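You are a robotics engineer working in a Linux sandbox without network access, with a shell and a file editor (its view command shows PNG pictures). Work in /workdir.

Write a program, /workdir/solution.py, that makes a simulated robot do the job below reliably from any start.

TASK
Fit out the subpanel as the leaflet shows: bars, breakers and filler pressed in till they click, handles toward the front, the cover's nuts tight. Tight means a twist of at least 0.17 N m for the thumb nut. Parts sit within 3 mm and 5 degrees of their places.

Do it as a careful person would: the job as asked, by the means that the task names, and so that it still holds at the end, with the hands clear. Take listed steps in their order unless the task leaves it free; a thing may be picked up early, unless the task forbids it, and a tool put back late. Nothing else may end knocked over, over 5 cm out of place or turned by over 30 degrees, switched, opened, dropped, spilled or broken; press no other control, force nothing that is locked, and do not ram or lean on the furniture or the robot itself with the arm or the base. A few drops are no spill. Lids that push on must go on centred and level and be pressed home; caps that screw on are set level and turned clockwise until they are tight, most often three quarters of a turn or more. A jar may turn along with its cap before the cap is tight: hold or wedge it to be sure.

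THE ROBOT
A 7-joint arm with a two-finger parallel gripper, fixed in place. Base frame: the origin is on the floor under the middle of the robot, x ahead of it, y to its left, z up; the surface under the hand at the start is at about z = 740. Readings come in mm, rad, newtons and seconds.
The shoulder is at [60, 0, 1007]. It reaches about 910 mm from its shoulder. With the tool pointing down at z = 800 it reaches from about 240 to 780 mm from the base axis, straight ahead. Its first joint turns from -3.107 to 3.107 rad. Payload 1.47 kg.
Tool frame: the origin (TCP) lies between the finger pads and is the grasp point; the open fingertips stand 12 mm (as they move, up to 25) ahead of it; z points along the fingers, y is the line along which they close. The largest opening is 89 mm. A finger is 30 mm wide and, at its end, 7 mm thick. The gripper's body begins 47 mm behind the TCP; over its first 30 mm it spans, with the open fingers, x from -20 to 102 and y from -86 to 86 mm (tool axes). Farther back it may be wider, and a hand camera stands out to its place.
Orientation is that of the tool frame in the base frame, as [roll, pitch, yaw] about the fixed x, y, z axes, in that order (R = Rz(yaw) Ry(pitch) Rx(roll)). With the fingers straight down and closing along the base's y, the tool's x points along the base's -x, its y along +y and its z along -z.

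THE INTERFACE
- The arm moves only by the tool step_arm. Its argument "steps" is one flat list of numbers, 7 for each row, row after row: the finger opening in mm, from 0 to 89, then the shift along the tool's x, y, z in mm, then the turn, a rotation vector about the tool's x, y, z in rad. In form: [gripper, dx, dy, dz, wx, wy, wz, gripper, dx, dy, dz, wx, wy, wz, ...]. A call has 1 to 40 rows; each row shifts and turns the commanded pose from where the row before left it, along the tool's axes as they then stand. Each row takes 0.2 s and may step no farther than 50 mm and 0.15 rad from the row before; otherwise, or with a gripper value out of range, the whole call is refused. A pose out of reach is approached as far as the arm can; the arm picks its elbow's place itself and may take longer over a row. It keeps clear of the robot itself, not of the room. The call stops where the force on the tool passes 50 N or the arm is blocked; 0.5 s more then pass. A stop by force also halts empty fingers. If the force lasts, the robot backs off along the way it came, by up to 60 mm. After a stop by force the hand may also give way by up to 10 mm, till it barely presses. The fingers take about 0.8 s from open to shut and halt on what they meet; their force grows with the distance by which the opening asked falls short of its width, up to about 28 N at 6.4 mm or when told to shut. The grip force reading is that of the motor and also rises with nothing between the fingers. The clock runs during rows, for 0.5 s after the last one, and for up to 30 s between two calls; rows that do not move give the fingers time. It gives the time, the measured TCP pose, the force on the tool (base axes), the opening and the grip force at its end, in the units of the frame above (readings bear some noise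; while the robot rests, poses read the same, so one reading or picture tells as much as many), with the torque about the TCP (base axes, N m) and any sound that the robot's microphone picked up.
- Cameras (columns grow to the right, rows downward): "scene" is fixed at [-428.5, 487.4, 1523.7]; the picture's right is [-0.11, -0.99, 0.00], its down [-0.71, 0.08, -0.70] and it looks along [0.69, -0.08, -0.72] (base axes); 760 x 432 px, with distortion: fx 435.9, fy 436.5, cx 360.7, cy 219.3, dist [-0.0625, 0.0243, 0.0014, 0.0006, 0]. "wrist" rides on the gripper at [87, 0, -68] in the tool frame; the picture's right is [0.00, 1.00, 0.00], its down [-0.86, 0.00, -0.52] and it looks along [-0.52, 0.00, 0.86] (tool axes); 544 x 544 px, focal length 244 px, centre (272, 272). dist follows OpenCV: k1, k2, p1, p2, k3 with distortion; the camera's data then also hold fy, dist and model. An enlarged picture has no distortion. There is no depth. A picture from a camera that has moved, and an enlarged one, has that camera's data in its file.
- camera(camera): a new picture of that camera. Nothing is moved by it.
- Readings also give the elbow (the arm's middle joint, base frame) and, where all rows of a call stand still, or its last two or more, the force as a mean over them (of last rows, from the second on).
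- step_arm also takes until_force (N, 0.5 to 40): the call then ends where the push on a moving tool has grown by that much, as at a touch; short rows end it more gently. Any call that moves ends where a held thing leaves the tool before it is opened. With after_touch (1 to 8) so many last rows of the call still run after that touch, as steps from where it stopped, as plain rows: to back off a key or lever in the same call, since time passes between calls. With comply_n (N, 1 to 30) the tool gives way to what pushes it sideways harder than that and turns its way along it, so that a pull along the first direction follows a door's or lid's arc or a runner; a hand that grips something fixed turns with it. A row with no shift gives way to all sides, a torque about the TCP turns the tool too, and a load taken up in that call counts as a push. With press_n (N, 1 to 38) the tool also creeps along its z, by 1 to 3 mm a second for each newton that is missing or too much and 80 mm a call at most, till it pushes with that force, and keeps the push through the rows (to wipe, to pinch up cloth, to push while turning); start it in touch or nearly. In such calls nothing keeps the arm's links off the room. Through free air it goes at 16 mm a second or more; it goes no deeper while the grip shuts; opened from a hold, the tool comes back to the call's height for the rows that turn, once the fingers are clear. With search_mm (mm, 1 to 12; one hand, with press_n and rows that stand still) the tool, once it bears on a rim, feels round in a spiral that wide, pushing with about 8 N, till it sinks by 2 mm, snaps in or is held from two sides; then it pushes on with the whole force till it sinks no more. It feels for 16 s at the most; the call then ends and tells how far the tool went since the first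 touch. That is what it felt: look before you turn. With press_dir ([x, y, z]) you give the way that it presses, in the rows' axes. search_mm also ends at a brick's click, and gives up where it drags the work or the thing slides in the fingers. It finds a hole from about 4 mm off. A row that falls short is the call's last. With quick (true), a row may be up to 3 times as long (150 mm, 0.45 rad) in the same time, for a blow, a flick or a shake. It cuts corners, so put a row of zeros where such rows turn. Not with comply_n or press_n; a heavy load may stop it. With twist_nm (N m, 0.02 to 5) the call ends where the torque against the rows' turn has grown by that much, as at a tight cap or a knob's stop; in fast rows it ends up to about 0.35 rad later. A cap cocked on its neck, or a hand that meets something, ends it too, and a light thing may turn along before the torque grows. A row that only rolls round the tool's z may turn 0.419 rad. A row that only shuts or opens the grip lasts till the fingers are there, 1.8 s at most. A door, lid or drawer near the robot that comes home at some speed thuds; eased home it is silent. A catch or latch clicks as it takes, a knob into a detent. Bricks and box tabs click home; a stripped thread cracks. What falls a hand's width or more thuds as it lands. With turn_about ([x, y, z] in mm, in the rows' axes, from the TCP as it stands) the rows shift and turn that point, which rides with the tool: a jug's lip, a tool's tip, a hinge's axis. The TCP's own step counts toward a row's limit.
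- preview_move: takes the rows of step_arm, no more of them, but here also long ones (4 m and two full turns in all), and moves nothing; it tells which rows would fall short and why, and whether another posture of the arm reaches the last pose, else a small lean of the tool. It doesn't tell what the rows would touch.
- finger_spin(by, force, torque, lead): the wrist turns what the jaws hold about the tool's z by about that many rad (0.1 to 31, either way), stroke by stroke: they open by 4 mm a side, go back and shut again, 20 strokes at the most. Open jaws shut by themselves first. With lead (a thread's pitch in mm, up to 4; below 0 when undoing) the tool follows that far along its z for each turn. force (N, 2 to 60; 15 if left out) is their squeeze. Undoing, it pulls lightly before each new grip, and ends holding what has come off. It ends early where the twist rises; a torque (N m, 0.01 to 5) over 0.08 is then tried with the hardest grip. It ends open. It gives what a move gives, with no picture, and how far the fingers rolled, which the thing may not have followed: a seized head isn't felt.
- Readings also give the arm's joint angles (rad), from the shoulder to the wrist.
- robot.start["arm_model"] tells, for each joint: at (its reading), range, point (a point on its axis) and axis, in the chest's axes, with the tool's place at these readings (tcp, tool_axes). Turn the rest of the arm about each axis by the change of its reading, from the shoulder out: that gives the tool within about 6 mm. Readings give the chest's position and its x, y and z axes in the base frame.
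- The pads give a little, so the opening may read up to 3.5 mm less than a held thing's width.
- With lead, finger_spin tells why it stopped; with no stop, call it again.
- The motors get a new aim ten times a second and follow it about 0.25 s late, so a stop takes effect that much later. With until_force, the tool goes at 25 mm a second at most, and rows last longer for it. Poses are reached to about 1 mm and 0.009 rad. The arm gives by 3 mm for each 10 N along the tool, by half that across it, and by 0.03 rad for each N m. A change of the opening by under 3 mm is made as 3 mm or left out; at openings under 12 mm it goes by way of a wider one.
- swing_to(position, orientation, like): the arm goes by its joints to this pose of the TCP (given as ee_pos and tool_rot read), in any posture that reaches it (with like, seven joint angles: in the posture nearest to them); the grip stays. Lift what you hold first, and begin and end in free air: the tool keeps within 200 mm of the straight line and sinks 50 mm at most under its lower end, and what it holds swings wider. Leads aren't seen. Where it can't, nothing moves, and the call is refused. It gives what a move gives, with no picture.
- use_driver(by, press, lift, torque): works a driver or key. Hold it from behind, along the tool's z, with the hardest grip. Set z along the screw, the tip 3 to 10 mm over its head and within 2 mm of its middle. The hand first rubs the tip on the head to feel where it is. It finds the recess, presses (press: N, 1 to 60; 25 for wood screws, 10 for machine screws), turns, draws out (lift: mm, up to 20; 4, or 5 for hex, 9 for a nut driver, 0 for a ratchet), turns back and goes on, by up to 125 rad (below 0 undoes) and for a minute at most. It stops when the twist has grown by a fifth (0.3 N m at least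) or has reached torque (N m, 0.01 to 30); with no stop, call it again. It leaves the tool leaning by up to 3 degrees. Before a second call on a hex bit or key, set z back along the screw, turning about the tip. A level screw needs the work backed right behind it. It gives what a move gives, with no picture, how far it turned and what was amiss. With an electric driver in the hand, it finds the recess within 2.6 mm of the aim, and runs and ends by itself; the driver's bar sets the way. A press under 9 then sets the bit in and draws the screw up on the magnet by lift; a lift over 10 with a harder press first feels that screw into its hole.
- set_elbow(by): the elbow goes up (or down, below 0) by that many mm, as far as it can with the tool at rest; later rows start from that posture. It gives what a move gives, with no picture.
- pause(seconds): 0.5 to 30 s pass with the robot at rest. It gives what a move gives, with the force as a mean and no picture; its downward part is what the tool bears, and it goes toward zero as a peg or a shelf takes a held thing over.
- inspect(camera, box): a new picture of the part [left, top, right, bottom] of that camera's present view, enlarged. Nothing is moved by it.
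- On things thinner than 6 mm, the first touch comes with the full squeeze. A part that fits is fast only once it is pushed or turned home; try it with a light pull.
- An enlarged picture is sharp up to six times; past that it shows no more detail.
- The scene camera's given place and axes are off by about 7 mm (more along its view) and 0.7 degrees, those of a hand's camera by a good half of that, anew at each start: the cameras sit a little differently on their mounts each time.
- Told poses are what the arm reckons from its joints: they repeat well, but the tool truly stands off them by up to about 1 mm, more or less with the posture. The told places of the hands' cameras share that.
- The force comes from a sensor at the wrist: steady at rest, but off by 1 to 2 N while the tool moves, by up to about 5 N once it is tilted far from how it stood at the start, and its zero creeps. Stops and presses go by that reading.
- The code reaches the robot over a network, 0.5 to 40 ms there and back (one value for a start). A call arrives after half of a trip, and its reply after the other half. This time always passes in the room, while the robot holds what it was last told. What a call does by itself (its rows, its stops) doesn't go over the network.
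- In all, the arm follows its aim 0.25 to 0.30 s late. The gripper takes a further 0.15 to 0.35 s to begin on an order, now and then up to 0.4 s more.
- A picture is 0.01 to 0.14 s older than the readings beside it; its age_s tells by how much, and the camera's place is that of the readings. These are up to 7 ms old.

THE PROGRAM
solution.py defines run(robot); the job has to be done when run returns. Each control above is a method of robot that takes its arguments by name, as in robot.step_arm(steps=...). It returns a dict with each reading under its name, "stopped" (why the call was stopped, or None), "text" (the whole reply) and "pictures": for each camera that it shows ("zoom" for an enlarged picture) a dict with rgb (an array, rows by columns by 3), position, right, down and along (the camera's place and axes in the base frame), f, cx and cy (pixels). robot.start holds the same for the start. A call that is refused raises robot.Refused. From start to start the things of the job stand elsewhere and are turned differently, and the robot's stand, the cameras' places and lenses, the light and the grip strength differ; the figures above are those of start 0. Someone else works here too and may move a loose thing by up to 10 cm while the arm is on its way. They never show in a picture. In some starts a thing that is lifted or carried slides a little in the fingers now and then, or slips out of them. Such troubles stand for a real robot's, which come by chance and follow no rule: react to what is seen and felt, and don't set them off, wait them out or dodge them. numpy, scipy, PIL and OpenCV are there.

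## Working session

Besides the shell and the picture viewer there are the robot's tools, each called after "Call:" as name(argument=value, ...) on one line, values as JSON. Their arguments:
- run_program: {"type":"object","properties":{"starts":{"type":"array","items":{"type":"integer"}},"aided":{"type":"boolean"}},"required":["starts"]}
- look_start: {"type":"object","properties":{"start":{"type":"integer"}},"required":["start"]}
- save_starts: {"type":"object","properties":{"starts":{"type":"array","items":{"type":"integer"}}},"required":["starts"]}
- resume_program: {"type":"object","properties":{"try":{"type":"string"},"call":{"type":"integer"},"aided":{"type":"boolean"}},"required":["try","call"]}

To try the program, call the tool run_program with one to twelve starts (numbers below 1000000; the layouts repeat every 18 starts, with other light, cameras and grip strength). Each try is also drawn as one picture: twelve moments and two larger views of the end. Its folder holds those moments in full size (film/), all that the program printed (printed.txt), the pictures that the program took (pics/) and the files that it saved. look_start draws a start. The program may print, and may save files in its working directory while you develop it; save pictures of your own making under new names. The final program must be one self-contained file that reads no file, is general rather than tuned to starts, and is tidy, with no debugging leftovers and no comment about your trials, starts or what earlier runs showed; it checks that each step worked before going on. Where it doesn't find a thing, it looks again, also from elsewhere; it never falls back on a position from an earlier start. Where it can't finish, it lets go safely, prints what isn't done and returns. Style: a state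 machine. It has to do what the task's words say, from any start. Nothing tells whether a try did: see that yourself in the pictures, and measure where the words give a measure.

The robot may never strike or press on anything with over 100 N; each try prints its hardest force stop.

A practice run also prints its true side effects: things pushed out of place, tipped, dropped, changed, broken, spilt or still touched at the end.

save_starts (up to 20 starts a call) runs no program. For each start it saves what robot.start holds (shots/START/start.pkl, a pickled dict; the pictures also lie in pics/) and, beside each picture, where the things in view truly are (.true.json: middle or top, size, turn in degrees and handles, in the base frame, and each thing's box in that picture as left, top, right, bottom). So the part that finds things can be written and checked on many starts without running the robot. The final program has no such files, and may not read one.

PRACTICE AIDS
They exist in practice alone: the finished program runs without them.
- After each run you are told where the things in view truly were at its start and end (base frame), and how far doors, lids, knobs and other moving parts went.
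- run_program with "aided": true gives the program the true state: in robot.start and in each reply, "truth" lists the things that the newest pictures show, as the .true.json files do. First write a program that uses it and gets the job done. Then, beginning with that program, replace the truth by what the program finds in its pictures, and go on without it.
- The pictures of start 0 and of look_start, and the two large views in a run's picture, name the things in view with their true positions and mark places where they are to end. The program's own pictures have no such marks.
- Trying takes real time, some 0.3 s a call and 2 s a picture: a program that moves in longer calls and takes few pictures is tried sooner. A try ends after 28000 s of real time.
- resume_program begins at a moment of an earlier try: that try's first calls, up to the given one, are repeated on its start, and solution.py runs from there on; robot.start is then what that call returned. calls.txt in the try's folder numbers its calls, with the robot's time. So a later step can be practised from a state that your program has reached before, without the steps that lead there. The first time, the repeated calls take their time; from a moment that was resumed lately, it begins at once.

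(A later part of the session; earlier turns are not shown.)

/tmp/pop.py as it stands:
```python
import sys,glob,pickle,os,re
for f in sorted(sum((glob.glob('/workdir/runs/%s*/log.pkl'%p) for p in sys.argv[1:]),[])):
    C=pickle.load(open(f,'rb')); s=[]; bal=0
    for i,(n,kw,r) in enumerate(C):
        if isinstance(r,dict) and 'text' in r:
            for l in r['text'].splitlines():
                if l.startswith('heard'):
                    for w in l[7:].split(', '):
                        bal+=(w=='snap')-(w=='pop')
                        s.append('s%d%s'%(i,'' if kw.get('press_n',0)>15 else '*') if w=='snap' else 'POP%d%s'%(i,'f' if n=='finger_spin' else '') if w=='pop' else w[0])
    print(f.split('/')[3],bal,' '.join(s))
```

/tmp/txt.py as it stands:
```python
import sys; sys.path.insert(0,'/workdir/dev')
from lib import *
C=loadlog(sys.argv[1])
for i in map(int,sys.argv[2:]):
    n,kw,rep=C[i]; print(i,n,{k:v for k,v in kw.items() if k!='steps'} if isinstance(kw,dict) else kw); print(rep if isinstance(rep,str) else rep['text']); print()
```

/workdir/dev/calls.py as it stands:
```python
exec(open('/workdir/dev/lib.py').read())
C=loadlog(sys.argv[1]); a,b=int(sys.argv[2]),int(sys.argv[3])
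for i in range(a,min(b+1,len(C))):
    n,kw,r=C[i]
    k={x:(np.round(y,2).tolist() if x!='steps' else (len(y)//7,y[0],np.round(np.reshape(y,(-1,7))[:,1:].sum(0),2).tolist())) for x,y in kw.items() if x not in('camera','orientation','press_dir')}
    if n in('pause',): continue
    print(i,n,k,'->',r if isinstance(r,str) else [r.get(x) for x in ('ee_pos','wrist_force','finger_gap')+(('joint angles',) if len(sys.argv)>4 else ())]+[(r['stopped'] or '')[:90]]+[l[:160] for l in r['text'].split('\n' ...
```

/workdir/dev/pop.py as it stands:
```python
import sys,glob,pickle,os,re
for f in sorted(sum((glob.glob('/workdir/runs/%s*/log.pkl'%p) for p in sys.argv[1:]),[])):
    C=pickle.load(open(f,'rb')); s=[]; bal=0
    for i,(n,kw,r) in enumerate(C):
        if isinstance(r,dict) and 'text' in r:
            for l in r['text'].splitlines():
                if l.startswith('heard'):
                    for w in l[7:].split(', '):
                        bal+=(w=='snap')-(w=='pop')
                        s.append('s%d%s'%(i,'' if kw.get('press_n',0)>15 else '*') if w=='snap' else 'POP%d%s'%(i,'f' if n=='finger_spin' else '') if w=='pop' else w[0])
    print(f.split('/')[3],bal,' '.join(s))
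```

Call:
run_program(starts=[21,22,24,26,30,31,32,33])

```text
start 21: the program ran to its end; ended at 1405 s after 930 calls; force stops 0; side effects: none; picture: runs/028_start21/film.png
truly, at the start (base frame, mm): panel cover middle [180.0, 527.0, 769.0], turned -135.0 degrees; terminal bar middle [241.0, 273.0, 745.0], turned -98.0 degrees; terminal bar middle [320.0, 207.0, 745.0], turned -84.0 degrees; double breaker middle [756.0, 148.0, 774.0], turned -48.0 degrees; arc fault breaker middle [490.0, 150.0, 774.0], turned -56.0 degrees; single breaker middle [680.0, 192.0, 752.0], turned 147.0 degrees; ground fault breaker middle [641.0, 15.0, 752.0], turned -147.0 degrees; single breaker middle [562.0, 83.0, 774.0], turned -48.0 degrees; arc fault breaker middle [586.0, 223.0, 774.0], turned -53.0 degrees; filler plate middle [518.0, -27.0, 750.0], turned -178.0 degrees; thumb nut middle [405.0, 55.0, 747.0], turned -59.0 degrees; thumb nut middle [542.0, 127.0, 747.0], turned -50.0 degrees; subpanel leaflet middle [522.0, 635.0, 873.0], turned -40.0 degrees
truly, at the end (base frame, mm): panel cover middle [411.0, 340.0, 821.0], turned -45.0 degrees; double breaker middle [375.0, 412.0, 796.0], turned -45.0 degrees; arc fault breaker middle [401.0, 385.0, 796.0], turned -45.0 degrees; single breaker middle [455.0, 331.0, 796.0], turned -45.0 degrees; ground fault breaker middle [437.0, 349.0, 796.0], turned -45.0 degrees; single breaker middle [420.0, 367.0, 796.0], turned -46.0 degrees; arc fault breaker middle [473.0, 313.0, 796.0], turned -45.0 degrees; filler plate middle [493.0, 295.0, 817.0], turned -45.0 degrees; thumb nut middle [316.0, 419.0, 819.0], turned -31.0 degrees; thumb nut middle [490.0, 245.0, 819.0], turned -52.0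 degrees; subpanel leaflet middle [522.0, 635.0, 873.0], turned -40.0 degrees
The subpanel is fitted out.
cpu 44 calls 931 pics 143

start 22: the program ran to its end; ended at 1325 s after 842 calls; force stops 0; side effects: none; picture: runs/028_start22/film.png
truly, at the start (base frame, mm): panel cover middle [145.0, 704.0, 769.0], turned -135.0 degrees; terminal bar middle [155.0, 447.0, 749.0], turned -50.0 degrees; terminal bar middle [302.0, 376.0, 749.0], turned -58.0 degrees; double breaker middle [699.0, 260.0, 774.0], turned -60.0 degrees; arc fault breaker middle [441.0, 304.0, 774.0], turned -62.0 degrees; single breaker middle [675.0, 389.0, 752.0], turned 46.0 degrees; ground fault breaker middle [590.0, 223.0, 774.0], turned -45.0 degrees; single breaker middle [553.0, 290.0, 752.0], turned 22.0 degrees; arc fault breaker middle [580.0, 429.0, 774.0], turned -54.0 degrees; filler plate middle [641.0, 186.0, 750.0], turned -57.0 degrees; thumb nut middle [360.0, 236.0, 747.0], turned -102.0 degrees; thumb nut middle [473.0, 242.0, 747.0], turned -28.0 degrees
truly, at the end (base frame, mm): panel cover middle [375.0, 517.0, 821.0], turned -45.0 degrees; double breaker middle [339.0, 588.0, 796.0], turned -44.0 degrees; arc fault breaker middle [366.0, 562.0, 796.0], turned -45.0 degrees; single breaker middle [420.0, 508.0, 796.0], turned -45.0 degrees; ground fault breaker middle [402.0, 526.0, 796.0], turned -46.0 degrees; single breaker middle [384.0, 544.0, 796.0], turned -45.0 degrees; arc fault breaker middle [438.0, 490.0, 796.0], turned -45.0 degrees; filler plate middle [457.0, 471.0, 817.0], turned -45.0 degrees; thumb nut middle [281.0, 596.0, 819.0], turned -86.0 degrees; thumb nut middle [455.0, 422.0, 819.0], turned -34.0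 degrees; subpanel leaflet middle [459.0, 844.0, 873.0], turned -52.0 degrees
The subpanel is fitted out.
cpu 32 calls 843 pics 130

start 24: the program ran to its end; ended at 687 s after 475 calls; force stops 0; side effects: sub breaker4 is still touched; picture: runs/028_start24/film.png
truly, at the start (base frame, mm): panel cover middle [251.0, 598.0, 769.0], turned -135.0 degrees; terminal bar middle [313.0, 332.0, 749.0], turned -34.0 degrees; terminal bar middle [453.0, 199.0, 745.0], turned 13.0 degrees; double breaker middle [825.0, 217.0, 765.0], turned 120.0 degrees; arc fault breaker middle [607.0, 223.0, 774.0], turned -24.0 degrees; single breaker middle [772.0, 269.0, 774.0], turned -54.0 degrees; ground fault breaker middle [746.0, 146.0, 774.0], turned -24.0 degrees; single breaker middle [707.0, 183.0, 774.0], turned -48.0 degrees; arc fault breaker middle [699.0, 341.0, 774.0], turned -59.0 degrees; filler plate middle [688.0, 89.0, 750.0], turned 30.0 degrees; thumb nut middle [505.0, 151.0, 747.0], turned -30.0 degrees; thumb nut middle [591.0, 133.0, 747.0], turned -71.0 degrees
truly, at the end (base frame, mm): panel cover middle [251.0, 598.0, 769.0], turned -135.0 degrees; terminal bar middle [400.0, 407.0, 771.0], turned 135.0 degrees; terminal bar middle [477.0, 329.0, 771.0], turned -45.0 degrees; double breaker middle [445.0, 482.0, 796.0], turned -45.0 degrees; arc fault breaker middle [472.0, 456.0, 796.0], turned -45.0 degrees; single breaker middle [772.0, 269.0, 774.0], turned -54.0 degrees; ground fault breaker middle [746.0, 146.0, 774.0], turned -24.0 degrees; single breaker middle [489.0, 437.0, 797.0], turned -44.0 degrees; arc fault breaker middle [544.0, 384.0, 796.0], turned -45.0 degrees; filler plate middle [688.0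, 89.0, 750.0], turned 30.0 degrees; thumb nut middle [505.0, 151.0, 747.0], turned -30.0 degrees; thumb nut middle [591.0, 133.0, 747.0], turned -71.0 degrees; subpanel leaflet middle [539.0, 732.0, 873.0], turned -55.0 degrees
Traceback (most recent call last):
  File "solution.py", line 2384, in run
    _run(r)
    ~~~~^^^
  File "solution.py", line 2352, in run
    Job(robot).run()
    ~~~~~~~~~~~~~~^^
  File "solution.py", line 1848, in run
    state = state()
  File "solution.py", line 2192, in lower
    print('  search', (inverse(self.move.goal) @ arm.tool @ self.held)[:3, 3], arm.force, arm.clicks, arm.pops, arm.stopped[18:70])  #dbg
                                                                                                                ~~~~~~~~~~~^^^^^^^
TypeError: 'NoneType' object is not subscriptable

cpu 39 calls 476 pics 80

start 26: the program ran to its end; ended at 1395 s after 910 calls; force stops 0; side effects: none; picture: runs/028_start26/film.png
truly, at the start (base frame, mm): panel cover middle [145.0, 633.0, 769.0], turned -135.0 degrees; terminal bar middle [211.0, 360.0, 745.0], turned -58.0 degrees; terminal bar middle [290.0, 295.0, 745.0], turned 40.0 degrees; double breaker middle [709.0, 263.0, 774.0], turned -28.0 degrees; arc fault breaker middle [485.0, 248.0, 774.0], turned -42.0 degrees; single breaker middle [650.0, 328.0, 774.0], turned -61.0 degrees; ground fault breaker middle [620.0, 170.0, 774.0], turned -77.0 degrees; single breaker middle [573.0, 223.0, 774.0], turned -52.0 degrees; arc fault breaker middle [541.0, 342.0, 752.0], turned -12.0 degrees; filler plate middle [722.0, 95.0, 750.0], turned -15.0 degrees; thumb nut middle [305.0, 244.0, 747.0], turned -79.0 degrees; thumb nut middle [470.0, 139.0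, 747.0], turned -31.0 degrees
truly, at the end (base frame, mm): panel cover middle [375.0, 446.0, 821.0], turned -45.0 degrees; double breaker middle [339.0, 518.0, 796.0], turned -45.0 degrees; arc fault breaker middle [366.0, 491.0, 796.0], turned -45.0 degrees; single breaker middle [420.0, 437.0, 796.0], turned -45.0 degrees; ground fault breaker middle [402.0, 455.0, 796.0], turned -45.0 degrees; single breaker middle [384.0, 473.0, 796.0], turned -45.0 degrees; arc fault breaker middle [438.0, 419.0, 796.0], turned -45.0 degrees; filler plate middle [457.0, 401.0, 817.0], turned -45.0 degrees; thumb nut middle [281.0, 525.0, 819.0], turned -15.0 degrees; thumb nut middle [455.0, 351.0, 819.0], turned -13.0 degrees; subpanel leaflet middle [436.0, 749.0, 873.0], turned -41.0 degrees
The subpanel is fitted out.
cpu 41 calls 911 pics 135

start 30: the program ran to its end; ended at 1672 s after 1105 calls; force stops 0; side effects: none; picture: runs/028_start30/film.png
truly, at the start (base frame, mm): panel cover middle [464.0, 307.0, 769.0], turned 9.0 degrees; terminal bar middle [343.0, 96.0, 745.0], turned -85.0 degrees; terminal bar middle [292.0, -15.0, 745.0], turned -37.0 degrees; double breaker middle [548.0, -399.0, 774.0], turned -104.0 degrees; arc fault breaker middle [408.0, -221.0, 774.0], turned -51.0 degrees; single breaker middle [526.0, -313.0, 774.0], turned -104.0 degrees; ground fault breaker middle [425.0, -400.0, 774.0], turned -86.0 degrees; single breaker middle [365.0, -312.0, 774.0], turned -99.0 degrees; arc fault breaker middle [520.0, -244.0, 774.0], turned -81.0 degrees; filler plate middle [279.0, -382.0, 750.0], turned -159.0 degrees; thumb nut middle [289.0, -103.0, 747.0], turned -101.0 degrees; thumb nut middle [322.0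, -187.0, 747.0], turned -113.0 degrees
truly, at the end (base frame, mm): panel cover middle [480.0, 0.0, 821.0], turned -90.0 degrees; double breaker middle [506.0, 76.0, 796.0], turned -90.0 degrees; arc fault breaker middle [506.0, 38.0, 796.0], turned -90.0 degrees; single breaker middle [506.0, -38.0, 796.0], turned -90.0 degrees; ground fault breaker middle [506.0, -13.0, 796.0], turned -90.0 degrees; single breaker middle [506.0, 13.0, 796.0], turned -90.0 degrees; arc fault breaker middle [506.0, -63.0, 796.0], turned -90.0 degrees; filler plate middle [506.0, -90.0, 817.0], turned -90.0 degrees; thumb nut middle [470.0, 123.0, 819.0], turned -76.0 degrees; thumb nut middle [470.0, -123.0, 819.0], turned -157.0 degrees; subpanel leaflet middle [786.0, 130.0, 873.0], turned -102.0 degrees
The subpanel is fitted out.
cpu 90 calls 1106 pics 181

start 31: the program ran to its end; ended at 832 s after 563 calls; force stops 0; side effects: sub breaker5 is still touched; picture: runs/028_start31/film.png
truly, at the start (base frame, mm): panel cover middle [251.0, 598.0, 769.0], turned -135.0 degrees; terminal bar middle [365.0, 311.0, 749.0], turned -26.0 degrees; terminal bar middle [423.0, 212.0, 745.0], turned 102.0 degrees; double breaker middle [848.0, 198.0, 774.0], turned -57.0 degrees; arc fault breaker middle [581.0, 236.0, 752.0], turned -69.0 degrees; single breaker middle [747.0, 289.0, 774.0], turned -35.0 degrees; ground fault breaker middle [698.0, 143.0, 774.0], turned -53.0 degrees; single breaker middle [604.0, 146.0, 774.0], turned -43.0 degrees; arc fault breaker middle [679.0, 339.0, 774.0], turned -45.0 degrees; filler plate middle [733.0, 62.0, 750.0], turned 28.0 degrees; thumb nut middle [660.0, 199.0, 747.0], turned -67.0 degrees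; thumb nut middle [555.0, 62.0, 747.0], turned 128.0 degrees
truly, at the end (base frame, mm): panel cover middle [251.0, 598.0, 769.0], turned -135.0 degrees; terminal bar middle [400.0, 407.0, 771.0], turned 135.0 degrees; terminal bar middle [477.0, 329.0, 771.0], turned 135.0 degrees; double breaker middle [445.0, 482.0, 796.0], turned -45.0 degrees; arc fault breaker middle [581.0, 236.0, 752.0], turned -69.0 degrees; single breaker middle [747.0, 289.0, 774.0], turned -35.0 degrees; ground fault breaker middle [699.0, 145.0, 774.0], turned -55.0 degrees; single breaker middle [604.0, 146.0, 774.0], turned -43.0 degrees; arc fault breaker middle [473.0, 455.0, 797.0], turned -44.0 degrees; filler plate middle [738.0, 61.0, 750.0], turned 17.0 degrees; thumb nut middle [660.0, 199.0, 747.0], turned -67.0 degrees; thumb nut middle [555.0, 62.0, 747.0], turned 128.0 degrees; subpanel leaflet middle [568.0, 730.0, 873.0], turned -33.0 degrees
Traceback (most recent call last):
  File "solution.py", line 2384, in run
    _run(r)
    ~~~~^^^
  File "solution.py", line 2352, in run
    Job(robot).run()
    ~~~~~~~~~~~~~~^^
  File "solution.py", line 1848, in run
    state = state()
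  File "solution.py", line 2192, in lower
    print('  search', (inverse(self.move.goal) @ arm.tool @ self.held)[:3, 3], arm.force, arm.clicks, arm.pops, arm.stopped[18:70])  #dbg
                                                                                                                ~~~~~~~~~~~^^^^^^^
TypeError: 'NoneType' object is not subscriptable

cpu 68 calls 564 pics 108

start 32: the program ran to its end; ended at 1448 s after 986 calls; force stops 0; side effects: none; picture: runs/028_start32/film.png
truly, at the start (base frame, mm): panel cover middle [145.0, 704.0, 769.0], turned -135.0 degrees; terminal bar middle [158.0, 450.0, 749.0], turned -75.0 degrees; terminal bar middle [336.0, 304.0, 745.0], turned -129.0 degrees; double breaker middle [697.0, 233.0, 774.0], turned -32.0 degrees; arc fault breaker middle [478.0, 300.0, 774.0], turned -52.0 degrees; single breaker middle [646.0, 380.0, 774.0], turned -48.0 degrees; ground fault breaker middle [491.0, 164.0, 774.0], turned -37.0 degrees; single breaker middle [576.0, 243.0, 774.0], turned -33.0 degrees; arc fault breaker middle [573.0, 406.0, 774.0], turned -17.0 degrees; filler plate middle [455.0, 340.0, 750.0], turned -51.0 degrees; thumb nut middle [385.0, 235.0, 747.0], turned 38.0 degrees; thumb nut middle [444.0, 230.0, 747.0], turned -57.0 degrees
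truly, at the end (base frame, mm): panel cover middle [374.0, 517.0, 821.0], turned -45.0 degrees; double breaker middle [339.0, 588.0, 796.0], turned -45.0 degrees; arc fault breaker middle [438.0, 490.0, 796.0], turned -45.0 degrees; single breaker middle [420.0, 508.0, 796.0], turned -45.0 degrees; ground fault breaker middle [402.0, 526.0, 796.0], turned -45.0 degrees; single breaker middle [384.0, 544.0, 796.0], turned -45.0 degrees; arc fault breaker middle [366.0, 562.0, 796.0], turned -45.0 degrees; filler plate middle [456.0, 472.0, 817.0], turned -45.0 degrees; thumb nut middle [281.0, 596.0, 819.0], turned 59.0 degrees; thumb nut middle [455.0, 422.0, 819.0], turned -24.0 degrees; subpanel leaflet middle [458.0, 827.0, 873.0], turned -31.0 degrees
The subpanel is fitted out.
cpu 40 calls 987 pics 162

start 33: the program ran to its end; ended at 1325 s after 886 calls; force stops 0; side effects: none; picture: runs/028_start33/film.png
truly, at the start (base frame, mm): panel cover middle [145.0, 633.0, 769.0], turned -135.0 degrees; terminal bar middle [226.0, 346.0, 749.0], turned -72.0 degrees; terminal bar middle [317.0, 290.0, 749.0], turned -47.0 degrees; double breaker middle [722.0, 250.0, 765.0], turned -84.0 degrees; arc fault breaker middle [454.0, 239.0, 774.0], turned -56.0 degrees; single breaker middle [645.0, 336.0, 774.0], turned -47.0 degrees; ground fault breaker middle [507.0, 87.0, 774.0], turned -15.0 degrees; single breaker middle [564.0, 199.0, 752.0], turned -44.0 degrees; arc fault breaker middle [608.0, 374.0, 774.0], turned -36.0 degrees; filler plate middle [580.0, 31.0, 750.0], turned -169.0 degrees; thumb nut middle [357.0, 211.0, 747.0], turned 29.0 degrees; thumb nut middle [384.0, 157.0, 747.0], turned 44.0 degrees
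truly, at the end (base frame, mm): panel cover middle [375.0, 446.0, 821.0], turned -45.0 degrees; double breaker middle [339.0, 518.0, 796.0], turned -45.0 degrees; arc fault breaker middle [366.0, 491.0, 796.0], turned -45.0 degrees; single breaker middle [384.0, 473.0, 796.0], turned -45.0 degrees; ground fault breaker middle [402.0, 455.0, 796.0], turned -45.0 degrees; single breaker middle [420.0, 437.0, 796.0], turned -45.0 degrees; arc fault breaker middle [438.0, 419.0, 796.0], turned -45.0 degrees; filler plate middle [457.0, 401.0, 817.0], turned -45.0 degrees; thumb nut middle [455.0, 351.0, 819.0], turned 64.0 degrees; thumb nut middle [281.0, 525.0, 819.0], turned 61.0 degrees; subpanel leaflet middle [516.0, 730.0, 873.0], turned -43.0 degrees
The subpanel is fitted out.
cpu 36 calls 887 pics 134
```

```bash
cd /workdir; python dev/pop.py 028; for s in 21 22 24 26 30 31 32 33; do echo == $s; grep -E 'Setback|search|reseat|refused|loose' runs/028_start$s/dbg.txt | cut -c1-200; done; tail -12 runs/028_start24/dbg.txt; tail -12 runs/028_start31/dbg.txt
```

```text
028_start21 9 s130 s229 s300 s351 s408 s458 s537 s624 s913
028_start22 9 s127 s182 s228 s279 s331 s406 s460 s548 s825
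028_start24 5 s96 s172 s289 s343 s420
028_start26 9 s157 s231 s281 s336 s438 s493 s548 s605 s893
028_start30 9 s152 s248 s348 s396 s447 s618 s668 s727 s1088
028_start31 3 s179 s357 s484
028_start32 9 s100 s173 s228 s330 s410 s509 s558 s623 s969
028_start33 9 s108 s184 s278 s321 s373 s427 s484 s584 s869
== 21
[407]   search [ 0.01 -0.28  0.65] [ 0.3 -0.2  0.4] 4 0 it sank and bears again, or is held from two sides; 
[457]   search [-0.73 -0.82  1.27] [-0.3  0.6  1.1] 5 0 it sank and bears again, or is held from two sides; 
== 22
[146]   swing refused
[227]   search [ 0.45 -0.43  2.13] [ 0.6  1.1 -1.7] 2 0 it sank and bears again, or is held from two sides; 
[330]   search [ 0.06 -0.12  0.  ] [ 0.9 -0.1  0. ] 4 0 it sank and bears again, or is held from two sides; 
[405]   search [-0.   -0.01  1.43] [ 0.1 -0.5  1.2] 5 0 it sank and bears again, or is held from two sides; 
[459]   search [-1.49 -0.34  0.72] [ 0.2 -1.   0.2] 6 0 it sank and bears again, or is held from two sides; 
== 24
== 26
[279]   search [-1.06 -0.81  0.4 ] [-1.2  0.4 -1.1] 2 0 it sank and bears again, or is held from two sides; 
[437]   search [-0.41 -0.67  1.25] [ 0.1  0.6 -1.2] 4 0 it sank and bears again, or is held from two sides; 
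[546]   search [-0.03 -1.07  1.29] [ 0.5  1.1 -1.3] 6 0 it sank and bears again, or is held from two sides; 
== 30
[293] Setback in lower: the thing slipped out of the fingers
[485] Setback in carry: the thing slipped out of the fingers
[930] Setback in take: the fingers did not close on the thing as they should
== 31
[125] Setback in lower: the thing slipped out of the fingers
[242] Setback in lift: the thing slipped out of the fingers
[420] Setback in carry: the thing slipped out of the fingers
== 32
[266] Setback in carry: the thing slipped out of the fingers
[445] Setback in lift: the thing slipped out of the fingers
[915] Setback in take: the fingers did not close on the thing as they should
== 33
[426]   search [0.29 0.1  0.63] [ 0.1 -0.1  0.5] 5 0 it sank and bears again, or is held from two sides; 
[437]   check [-0.26 -0.65 -0.57] 0.57 1018
[437] Done: arc fault breaker in slot 7
[444] study single breaker [0. 0. 1.] [ 0.32  0.45 -0.48] 0.58 [0.85, 0.47, 0.18, 0.55, 0.15, 0.3]
[444] plan single breaker final from [320.53   0.07  33.39] lean [0, 0] 42 60 False
[447]   hover [-0.12 -0.7  -0.2 ] 0.62 229 [ 0.28  0.81 -0.02  1.03  0.02  1.31  1.1 ]
[454]   take [ 0.21 -0.58 -0.45] [ 6.59 -4.01  3.36] 42.0 [-0.5  0.6 -0.7] [ 0.29  0.89 -0.03  1.18  0.02  1.08  1.09]
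[455]   carry 106 2 [ 0.5 -0.3  0.   0.5  0.  -0.2  0.5]
[459]   slide 6.0
[464]   line [ 0.34 -0.66 64.35] [ 0.07 -0.07  0.2 ] [ 0.07 -0.07  0.  ]
[468]   line [ 0.47  0.83 40.46] [1.84 0.57 0.4 ] [-0.21 -0.07 -0.2 ]
[473]   line [ 0.56  0.56 18.05] [ 0.14 -0.28 -0.3 ] [ 1.2  -0.21  0.4 ]
[474]   bears [ 0.62 -0.24  6.76] [-0.3  0.2 -1.6] 5
[522]   set down -1.2398362988715235 [ 0.8 -0.2 -0.2] [ 0.06  0.62 -0.    1.74 -0.    0.77 -0.21]
[533] study arc fault breaker [0. 0. 1.] [ 0.18 -0.2  -0.97] 0.57 [0.09, 0.1, 0.85, 0.33, 0.36, 0.06]
[533] plan arc fault breaker final from [ 385.27 -150.01   32.53] lean [0, 0] 42 60 False
[536]   hover [ 0.32  0.46 -0.18] 0.68 245 [ 0.06  0.45 -0.01  1.61  0.01  1.09  1.35]
[542]   take [-0.27 -0.1  -0.02] [-0.59  0.    2.11] 42.0 [ 0.3 -0.2 -0.4] [ 0.06  0.58 -0.02  1.71  0.01  0.85  1.34]
[543]   inland [31.4  31.49 -0.  ]
[544]   carry 96 2 [ 0.7 -0.   0.   0.   0.  -0.   0.2]
[548]   slide 0.2
[553]   line [ 0.01  0.06 64.43] [-0.07  0.07  0.2 ] [-0.42 -0.14  0.  ]
[556]   line [ 0.21 -0.12 40.27] [0.14 0.   0.1 ] [ 0.14  0.14 -0.1 ]
[561]   line [-0.28 -0.46 18.05] [-0.14 -0.    0.1 ] [-0.14 -0.28 -0.1 ]
[562]   bears [ 0.15 -0.03  5.45] [ 0.2 -0.4 -1.8] 3
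```

```bash
cd /workdir; python dev/calls.py 028_start24 455 476 | cut -c1-330; python /tmp/txt.py 028_start24 475;  python dev/calls.py 028_start31 545 564 | cut -c1-330; python /tmp/txt.py 028_start31 563
```

```text
455 step_arm {'steps': (4, 0.0, [0.09, 0.15, -22.0, 0.0, 0.0, 0.0]), 'until_force': 15} -> [[710.5, 179.4, 832.9], [-0.4, 0.3, -1.8], 42.0, '']
456 step_arm {'steps': (3, 0.0, [0.34, 0.56, -84.84, 0.0, 0.0, 0.0])} -> [[709.8, 179.0, 917.9], [-0.4, 0.5, -1.8], 42.0, '']
457 swing_to {'position': [493.54, 434.93, 917.51], 'like': [0.79, 0.53, -0.0, 1.46, -0.0, 1.15, 1.58]} -> [[493.2, 434.3, 917.5], [-0.3, 0.6, -1.5], 42.0, '']
459 inspect {'box': [148, 191, 417, 460]} -> [None, None, None, '']
460 step_arm {'steps': (2, 0.0, [-0.05, 0.23, 14.25, -0.0, 0.0, -0.0]), 'until_force': 5} -> [[493.6, 434.3, 903.6], [-0.4, 0.4, -1.7], 42.0, '']
461 step_arm {'steps': (1, 0.0, [-0.49, -0.38, -0.0, 0.0, 0.0, 0.0])} -> [[493.7, 435.4, 903.5], [-0.3, 0.2, -2.1], 42.0, '']
462 step_arm {'steps': (1, 0.0, [0.22, 0.47, 0.0, 0.0, 0.0, 0.0])} -> [[493.6, 435.3, 903.4], [-0.3, 0.3, -2.0], 42.0, '']
463 step_arm {'steps': (1, 0.0, [0.22, 0.33, 0.0, 0.0, 0.0, 0.0])} -> [[493.5, 434.2, 903.7], [-0.3, 0.5, -1.8], 42.0, '']
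464 step_arm {'steps': (1, 0.0, [-0.49, -0.43, -0.0, 0.0, 0.0, 0.0])} -> [[493.3, 434.2, 903.2], [-0.4, 0.4, -1.9], 42.0, '']
465 step_arm {'steps': (4, 0.0, [-0.44, -0.68, 24.35, -0.0, 0.0, -0.0]), 'until_force': 5} -> [[493.8, 435.0, 879.0], [1.3, -0.4, -1.5], 42.0, '']
466 step_arm {'steps': (1, 0.0, [0.64, -0.2, 0.0, 0.0, 0.0, 0.0])} -> [[493.8, 435.0, 879.0], [1.3, -0.3, -1.6], 42.0, '']
467 step_arm {'steps': (1, 0.0, [0.62, -0.22, 0.0, 0.0, 0.0, 0.0])} -> [[493.9, 434.9, 878.7], [0.3, -0.2, -1.4], 42.0, '']
468 step_arm {'steps': (1, 0.0, [0.35, 0.0, 0.0, 0.0, 0.0, 0.0])} -> [[494.6, 435.1, 879.3], [-0.6, 0.6, -2.1], 42.0, '']
469 step_arm {'steps': (3, 0.0, [-0.21, 0.03, 22.45, 0.0, 0.0, 0.0]), 'until_force': 5} -> [[494.4, 434.9, 855.9], [-0.5, 0.2, -2.2], 42.0, '']
470 step_arm {'steps': (1, 0.0, [-0.15, -0.28, -0.0, 0.0, 0.0, 0.0])} -> [[494.4, 434.9, 856.4], [-0.5, 0.2, -2.3], 42.0, '']
471 step_arm {'steps': (1, 0.0, [-0.15, -0.28, -0.0, 0.0, 0.0, 0.0])} -> [[494.8, 435.6, 856.0], [0.0, -0.3, -2.0], 42.0, '']
472 step_arm {'steps': (1, 0.0, [0.06, 0.5, 0.0, 0.0, 0.0, 0.0])} -> [[494.8, 435.7, 856.0], [0.2, -0.5, -2.1], 42.0, '']
473 step_arm {'steps': (1, 0.0, [0.05, 0.56, 0.0, 0.0, 0.0, 0.0])} -> [[494.2, 434.9, 856.9], [0.3, -0.5, -1.5], 42.0, '']
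474 step_arm {'steps': (12, 0.0, [-0.11, -0.37, 22.05, -0.0, -0.0, 0.0]), 'until_force': 4.0} -> [[493.9, 434.3, 845.6], [-0.3, 0.2, -1.6], 42.0, 'stopped in row 8: the force on the tool changed by as much as was asked; the commanded pos']
475 step_arm {'steps': (2, 0.0, [0.0, 0.0, 0.0, 0.0, 0.0, 0.0]), 'press_n': 10, 'search_mm': 4} -> [[492.9, 432.0, 839.9], [2.0, -1.4, 6.4], 42.0, '', 'the tool went since the first touch: [-1.6, -2.6, -0.4]']
475 step_arm {'press_n': 10, 'press_dir': [-0.0029999955000020247, -0.0005926508881604559, 0.9999953243850315], 'search_mm': 4}
time_s: 687.3
ee_pos: [492.9, 432.0, 839.9]
tool_rot: [-3.135, 0.0, -0.766]
wrist_force: [2.0, -1.4, 6.4]
mean force: [0.01, -0.65, 5.42]
moment: [-0.08, 0.01, -0.25]
finger_gap: 42.0
finger_force: 27.8
joint angles: [0.784, 0.6, 0.002, 1.581, -0.002, 0.953, 1.552]
elbow: [207.9, 148.1, 1219.1]
joints allow a turn about the tool's z of: [1.92, -5.061]
the tool went since the first touch: [-1.6, -2.6, -0.4]
chest position: [0.1, -0.2, 1006.8]
chest axes: [[1.0, 0.0, 0.0], [0.0, 1.0, 0.0001], [0.0, -0.0001, 1.0]]

545 step_arm {'steps': (2, 0.0, [0.15, -0.04, -75.21, 0.0, 0.0, 0.0])} -> [[679.7, 57.9, 908.2], [0.0, -0.2, -2.2], 42.0, '']
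546 swing_to {'position': [476.91, 451.81, 908.05], 'like': [0.83, 0.54, -0.0, 1.47, -0.0, 1.13, 1.61]} -> [[478.3, 451.1, 907.1], [0.2, -0.1, -1.8], 42.0, '']
548 inspect {'box': [92, 177, 412, 497]} -> [None, None, None, '']
549 step_arm {'steps': (2, 0.0, [-1.41, 0.58, 9.15, -0.0, 0.0, -0.0]), 'until_force': 5} -> [[476.0, 452.0, 898.6], [0.3, -0.1, -1.7], 42.0, '']
550 step_arm {'steps': (1, 0.0, [0.42, -0.65, 0.0, 0.0, 0.0, 0.0])} -> [[476.0, 452.0, 898.6], [0.3, -0.1, -2.0], 42.0, '']
551 step_arm {'steps': (1, 0.0, [0.42, -0.65, 0.0, 0.0, 0.0, 0.0])} -> [[476.8, 453.2, 899.0], [0.1, -0.2, -2.0], 42.0, '']
552 step_arm {'steps': (1, 0.0, [0.69, 0.77, 0.0, 0.0, 0.0, 0.0])} -> [[476.9, 451.4, 899.2], [0.1, 0.0, -1.9], 42.0, '']
553 step_arm {'steps': (1, 0.0, [-0.64, -0.37, -0.0, 0.0, 0.0, 0.0])} -> [[476.8, 452.2, 898.5], [-0.1, 0.0, -1.9], 42.0, '']
554 step_arm {'steps': (4, 0.0, [0.27, 0.18, 24.45, 0.0, -0.01, 0.01]), 'until_force': 5} -> [[477.3, 452.3, 874.4], [0.4, -0.3, -1.8], 42.0, '']
555 step_arm {'steps': (1, 0.0, [0.43, 0.52, -0.0, 0.0, 0.0, 0.0])} -> [[477.6, 451.3, 874.8], [0.5, -0.1, -1.9], 42.0, '']
556 step_arm {'steps': (1, 0.0, [-0.49, 0.02, 0.0, 0.0, 0.0, 0.0])} -> [[477.3, 451.4, 874.3], [0.5, -0.2, -2.0], 42.0, '']
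557 step_arm {'steps': (3, 0.0, [-0.5, -0.03, 22.25, 0.0, 0.01, -0.0]), 'until_force': 5} -> [[475.8, 451.7, 852.0], [0.2, -0.1, -1.8], 42.0, '']
558 step_arm {'steps': (1, 0.0, [0.7, -0.6, 0.0, 0.0, 0.0, 0.0])} -> [[477.1, 452.0, 852.9], [0.1, 0.0, -2.0], 42.0, '']
559 step_arm {'steps': (1, 0.0, [-0.0, 0.53, -0.0, 0.0, 0.0, 0.0])} -> [[477.2, 452.0, 852.4], [0.1, -0.1, -1.9], 42.0, '']
560 step_arm {'steps': (1, 0.0, [-0.07, 0.6, -0.0, 0.0, 0.0, 0.0])} -> [[476.1, 451.6, 852.2], [0.2, -0.2, -1.9], 42.0, '']
561 step_arm {'steps': (1, 0.0, [0.42, -0.46, 0.0, 0.0, 0.0, 0.0])} -> [[476.2, 451.5, 852.1], [0.0, -0.3, -2.0], 42.0, '']
562 step_arm {'steps': (12, 0.0, [0.28, -0.68, 22.05, -0.0, -0.0, -0.0]), 'until_force': 4.0} -> [[476.9, 451.6, 839.5], [0.2, -0.4, -1.8], 42.0, 'stopped in row 9: the force on the tool changed by as much as was asked; the commanded pos']
563 step_arm {'steps': (2, 0.0, [0.0, 0.0, 0.0, 0.0, 0.0, 0.0]), 'press_n': 10, 'search_mm': 4} -> [[477.9, 451.0, 834.3], [0.1, 3.8, 2.1], 42.4, '', 'the tool went since the first touch: [0.9, -0.8, -0.2]']
563 step_arm {'press_n': 10, 'press_dir': [1.0842021724855044e-19, 0.0015926529164868282, 0.9999987317275395], 'search_mm': 4}
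time_s: 831.9
ee_pos: [477.9, 451.0, 834.3]
tool_rot: [-3.14, 0.005, -0.757]
wrist_force: [0.1, 3.8, 2.1]
mean force: [-0.69, -0.92, 5.83]
moment: [0.04, 0.15, -1.08]
finger_gap: 42.4
finger_force: 27.8
joint angles: [0.812, 0.623, 0.014, 1.56, -0.002, 0.956, 1.58]
elbow: [206.9, 154.9, 1214.0]
joints allow a turn about the tool's z of: [1.92, -5.061]
the tool went since the first touch: [0.9, -0.8, -0.2]
chest position: [0.1, -0.2, 1007.2]
chest axes: [[1.0, 0.0, 0.0], [0.0, 1.0, -0.0001], [0.0, 0.0001, 1.0]]
```

```bash
cd /workdir; for r in 024 028; do echo == $r; for d in runs/${r}_*; do [ -f $d/dbg.txt ] && awk '/\] plan /{k=$3" "$4} /  slide/{s=$3} /  line/{l=$0} /  bears/{b=$0} /  search/{print FILENAME, k, "slide", s, substr(b,1,60), "|", substr($0,1,60)}' $d/dbg.txt | sed 's#runs/##; s#/dbg.txt##'; done; done; grep -h '  bears' runs/028*/dbg.txt | wc -l; grep -h '  slide' runs/028*/dbg.txt | awk '{print $3}' | sort -n | tr '\n' ' '
```

```text
== 024
024_start18 arc fault slide  [487]   bears [-0.21  0.24  6.52] [-0.2  0.4 -1.7] 0 | [488]   search [-0.37 -0.73  1.17] [-0.2  1.  -1.5] 0 stoppe
024_start19 terminal bar slide  [231]   bears [-0.04 -0.16 11.14] [-0.2  0.6  0.1] 0 | [232]   search [ 0.36 -0.26  7.22] [ 2.  -2.4  3.3] 0 None
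024_start19 double breaker slide  [490]   bears [-0.13  0.17  6.05] [-0.4  0.8 -2.3] 0 | [491]   search [-0.43 -0.59  0.45] [-0.1  1.  -1.5] 0 stoppe
024_start19 single breaker slide  [692]   bears [-0.18  0.34  7.37] [ 0.   0.6 -1.3] 0 | [693]   search [ 1.38  0.31 -0.39] [ 1.7 -5.2  5.1] 0 None
024_start19 ground fault slide  [778]   bears [ 0.01 -0.09  6.94] [-0.2  0.7  0.2] 0 | [779]   search [-0.19 -0.58  6.92] [0.1 0.7 1. ] 0 stopped i
024_start20 ground fault slide  [542]   bears [-0.59  0.52  5.76] [ 0.3  0.  -1. ] 0 | [543]   search [0.12 0.13 0.94] [0. 0. 0.] 0 stopped in row 
024_start23 single breaker slide  [487]   bears [-0.84  0.07  4.41] [-0.4  1.4  0.5] 0 | [488]   search [-0.69 -0.14  4.28] [0.1 0.8 0.9] 0 stopped i
024_start23 single breaker slide  [774]   bears [ 0.31  1.6  14.99] [ 0.2 -0.4 -1.2] 0 | [775]   search [0.6  0.12 6.2 ] [ 0.1 -0.2  0.3] 0 stopped i
024_start25 arc fault slide  [357]   bears [0.3  0.21 5.84] [-0.1 -0.4 -1.1] 0 | [358]   search [-0.33  0.07  0.43] [ 0.  -0.9  0.5] 0 stoppe
024_start27 double breaker slide  [404]   bears [-0.15 -0.37  6.63] [-0.2  0.1 -2.6] 0 | [405]   search [-0.49 -0.97  0.83] [ 0.3  0.4 -1.9] 0 stoppe
024_start27 single breaker slide  [571]   bears [-0.19  0.03  6.41] [-0.2  0.5 -1.3] 0 | [572]   search [-0.93 -0.16  0.85] [-0.8 -0.2  0.8] 0 stoppe
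024_start28 double breaker slide  [348]   bears [0.71 0.06 7.85] [ 0.2 -1.  -2.4] 0 | [349]   search [-0.62  0.51  4.48] [ 8.9 -1.2  6.2] 0 None
024_start28 double breaker slide  [440]   bears [-0.12 -0.45 11.29] [ 0.5 -0.5 -2.6] 0 | [441]   search [ 0.38 -0.43  5.89] [ 0.4 -0.8 -2.1] 0 stoppe
024_start28 arc fault slide  [593]   bears [-0.25 -0.38  6.89] [ 0.4 -1.  -1.5] 0 | [594]   search [-0.32 -0.45  1.19] [ 0.4 -0.7  0.5] 0 stoppe
024_start28 single breaker slide  [648]   bears [ 0.49 -0.24  6.22] [ 0.4 -0.5 -1.2] 0 | [649]   search [-0.16  0.24  1.11] [ 0.3 -0.8  0.1] 0 stoppe
024_start28 single breaker slide  [800]   bears [ 0.71  0.23 13.91] [ 1.1 -1.1 -1.8] 0 | [801]   search [ 0.92 -1.27  8.11] [ 0.4 -0.3  0.2] 0 stoppe
024_start29 double breaker slide  [324]   bears [-1.66  0.07  9.19] [-2.3  0.5 -1.4] 0 | [325]   search [-2.3  -0.08  5.27] [-0.6  0.6 -0.6] 0 stoppe
024_start29 single breaker slide  [544]   bears [ 0.4   0.45 11.29] [ 1.6 -3.1 -0.2] 0 | [545]   search [ 0.53 -0.73  0.74] [ 0.9 -1.2  0.3] 0 stoppe
== 028
028_start21 arc fault slide 0.4 [406]   bears [-0.07  0.66  7.65] [ 0.  -0.6  0.2] 4 | [407]   search [ 0.01 -0.28  0.65] [ 0.3 -0.2  0.4] 4 0 it s
028_start21 single breaker slide 0.9 [456]   bears [ 0.11 -0.08  6.98] [-0.4 -0.1 -0.4] 5 | [457]   search [-0.73 -0.82  1.27] [-0.3  0.6  1.1] 5 0 it s
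028_start22 double breaker slide 1.3 [226]   bears [0.14 0.11 7.18] [ 0.2  0.3 -2.3] 2 | [227]   search [ 0.45 -0.43  2.13] [ 0.6  1.1 -1.7] 2 0 it s
028_start22 arc fault slide -0.7 [329]   bears [-0.35  0.29  4.92] [ 0.3 -0.2 -1.4] 4 | [330]   search [ 0.06 -0.12  0.  ] [ 0.9 -0.1  0. ] 4 0 it s
028_start22 single breaker slide 1.4 [404]   bears [ 0.13 -0.15  6.07] [ 0.6 -0.5 -1.3] 5 | [405]   search [-0.   -0.01  1.43] [ 0.1 -0.5  1.2] 5 0 it s
028_start22 ground fault slide -0.4 [458]   bears [-0.17 -0.11  5.36] [ 0.4  0.  -1.1] 6 | [459]   search [-1.49 -0.34  0.72] [ 0.2 -1.   0.2] 6 0 it s
028_start26 double breaker slide 0.5 [278]   bears [-0.63 -0.01  6.1 ] [-1.2 -0.1 -1.3] 2 | [279]   search [-1.06 -0.81  0.4 ] [-1.2  0.4 -1.1] 2 0 it s
028_start26 arc fault slide 0.5 [436]   bears [-0.14 -0.03  6.2 ] [-0.3 -0.2 -1. ] 4 | [437]   search [-0.41 -0.67  1.25] [ 0.1  0.6 -1.2] 4 0 it s
028_start26 ground fault slide 0.3 [545]   bears [ 0.39 -0.26  5.9 ] [-0.3  0.4 -1.1] 6 | [546]   search [-0.03 -1.07  1.29] [ 0.5  1.1 -1.3] 6 0 it s
028_start33 single breaker slide 0.4 [425]   bears [1.   0.36 6.06] [ 0.1  0.1 -1. ] 5 | [426]   search [0.29 0.1  0.63] [ 0.1 -0.1  0.5] 5 0 it sank
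80
-0.8 -0.7 -0.7 -0.7 -0.7 -0.5 -0.5 -0.5 -0.5 -0.4 -0.4 -0.4 -0.4 -0.4 -0.4 -0.4 -0.3 -0.3 -0.1 -0.1 -0.0 0.2 0.3 0.3 0.4 0.4 0.4 0.5 0.5 0.5 0.6 0.7 0.7 0.7 0.8 0.8 0.8 0.9 0.9 0.9 0.9 0.9 0.9 1.0 1.0 1.0 1.0 1.1 1.1 1.1 1.1 1.2 1.2 1.2 1.2 1.2 1.3 1.3 1.3 1.4 1.4 1.4 1.5 1.5 1.5 1.6 1.6 1.7 1.7 1.8 1.8 1.9 1.9 2.0 2.1 2.3 3.9 4.1 4.2 6.0 6.6 6.9 
```

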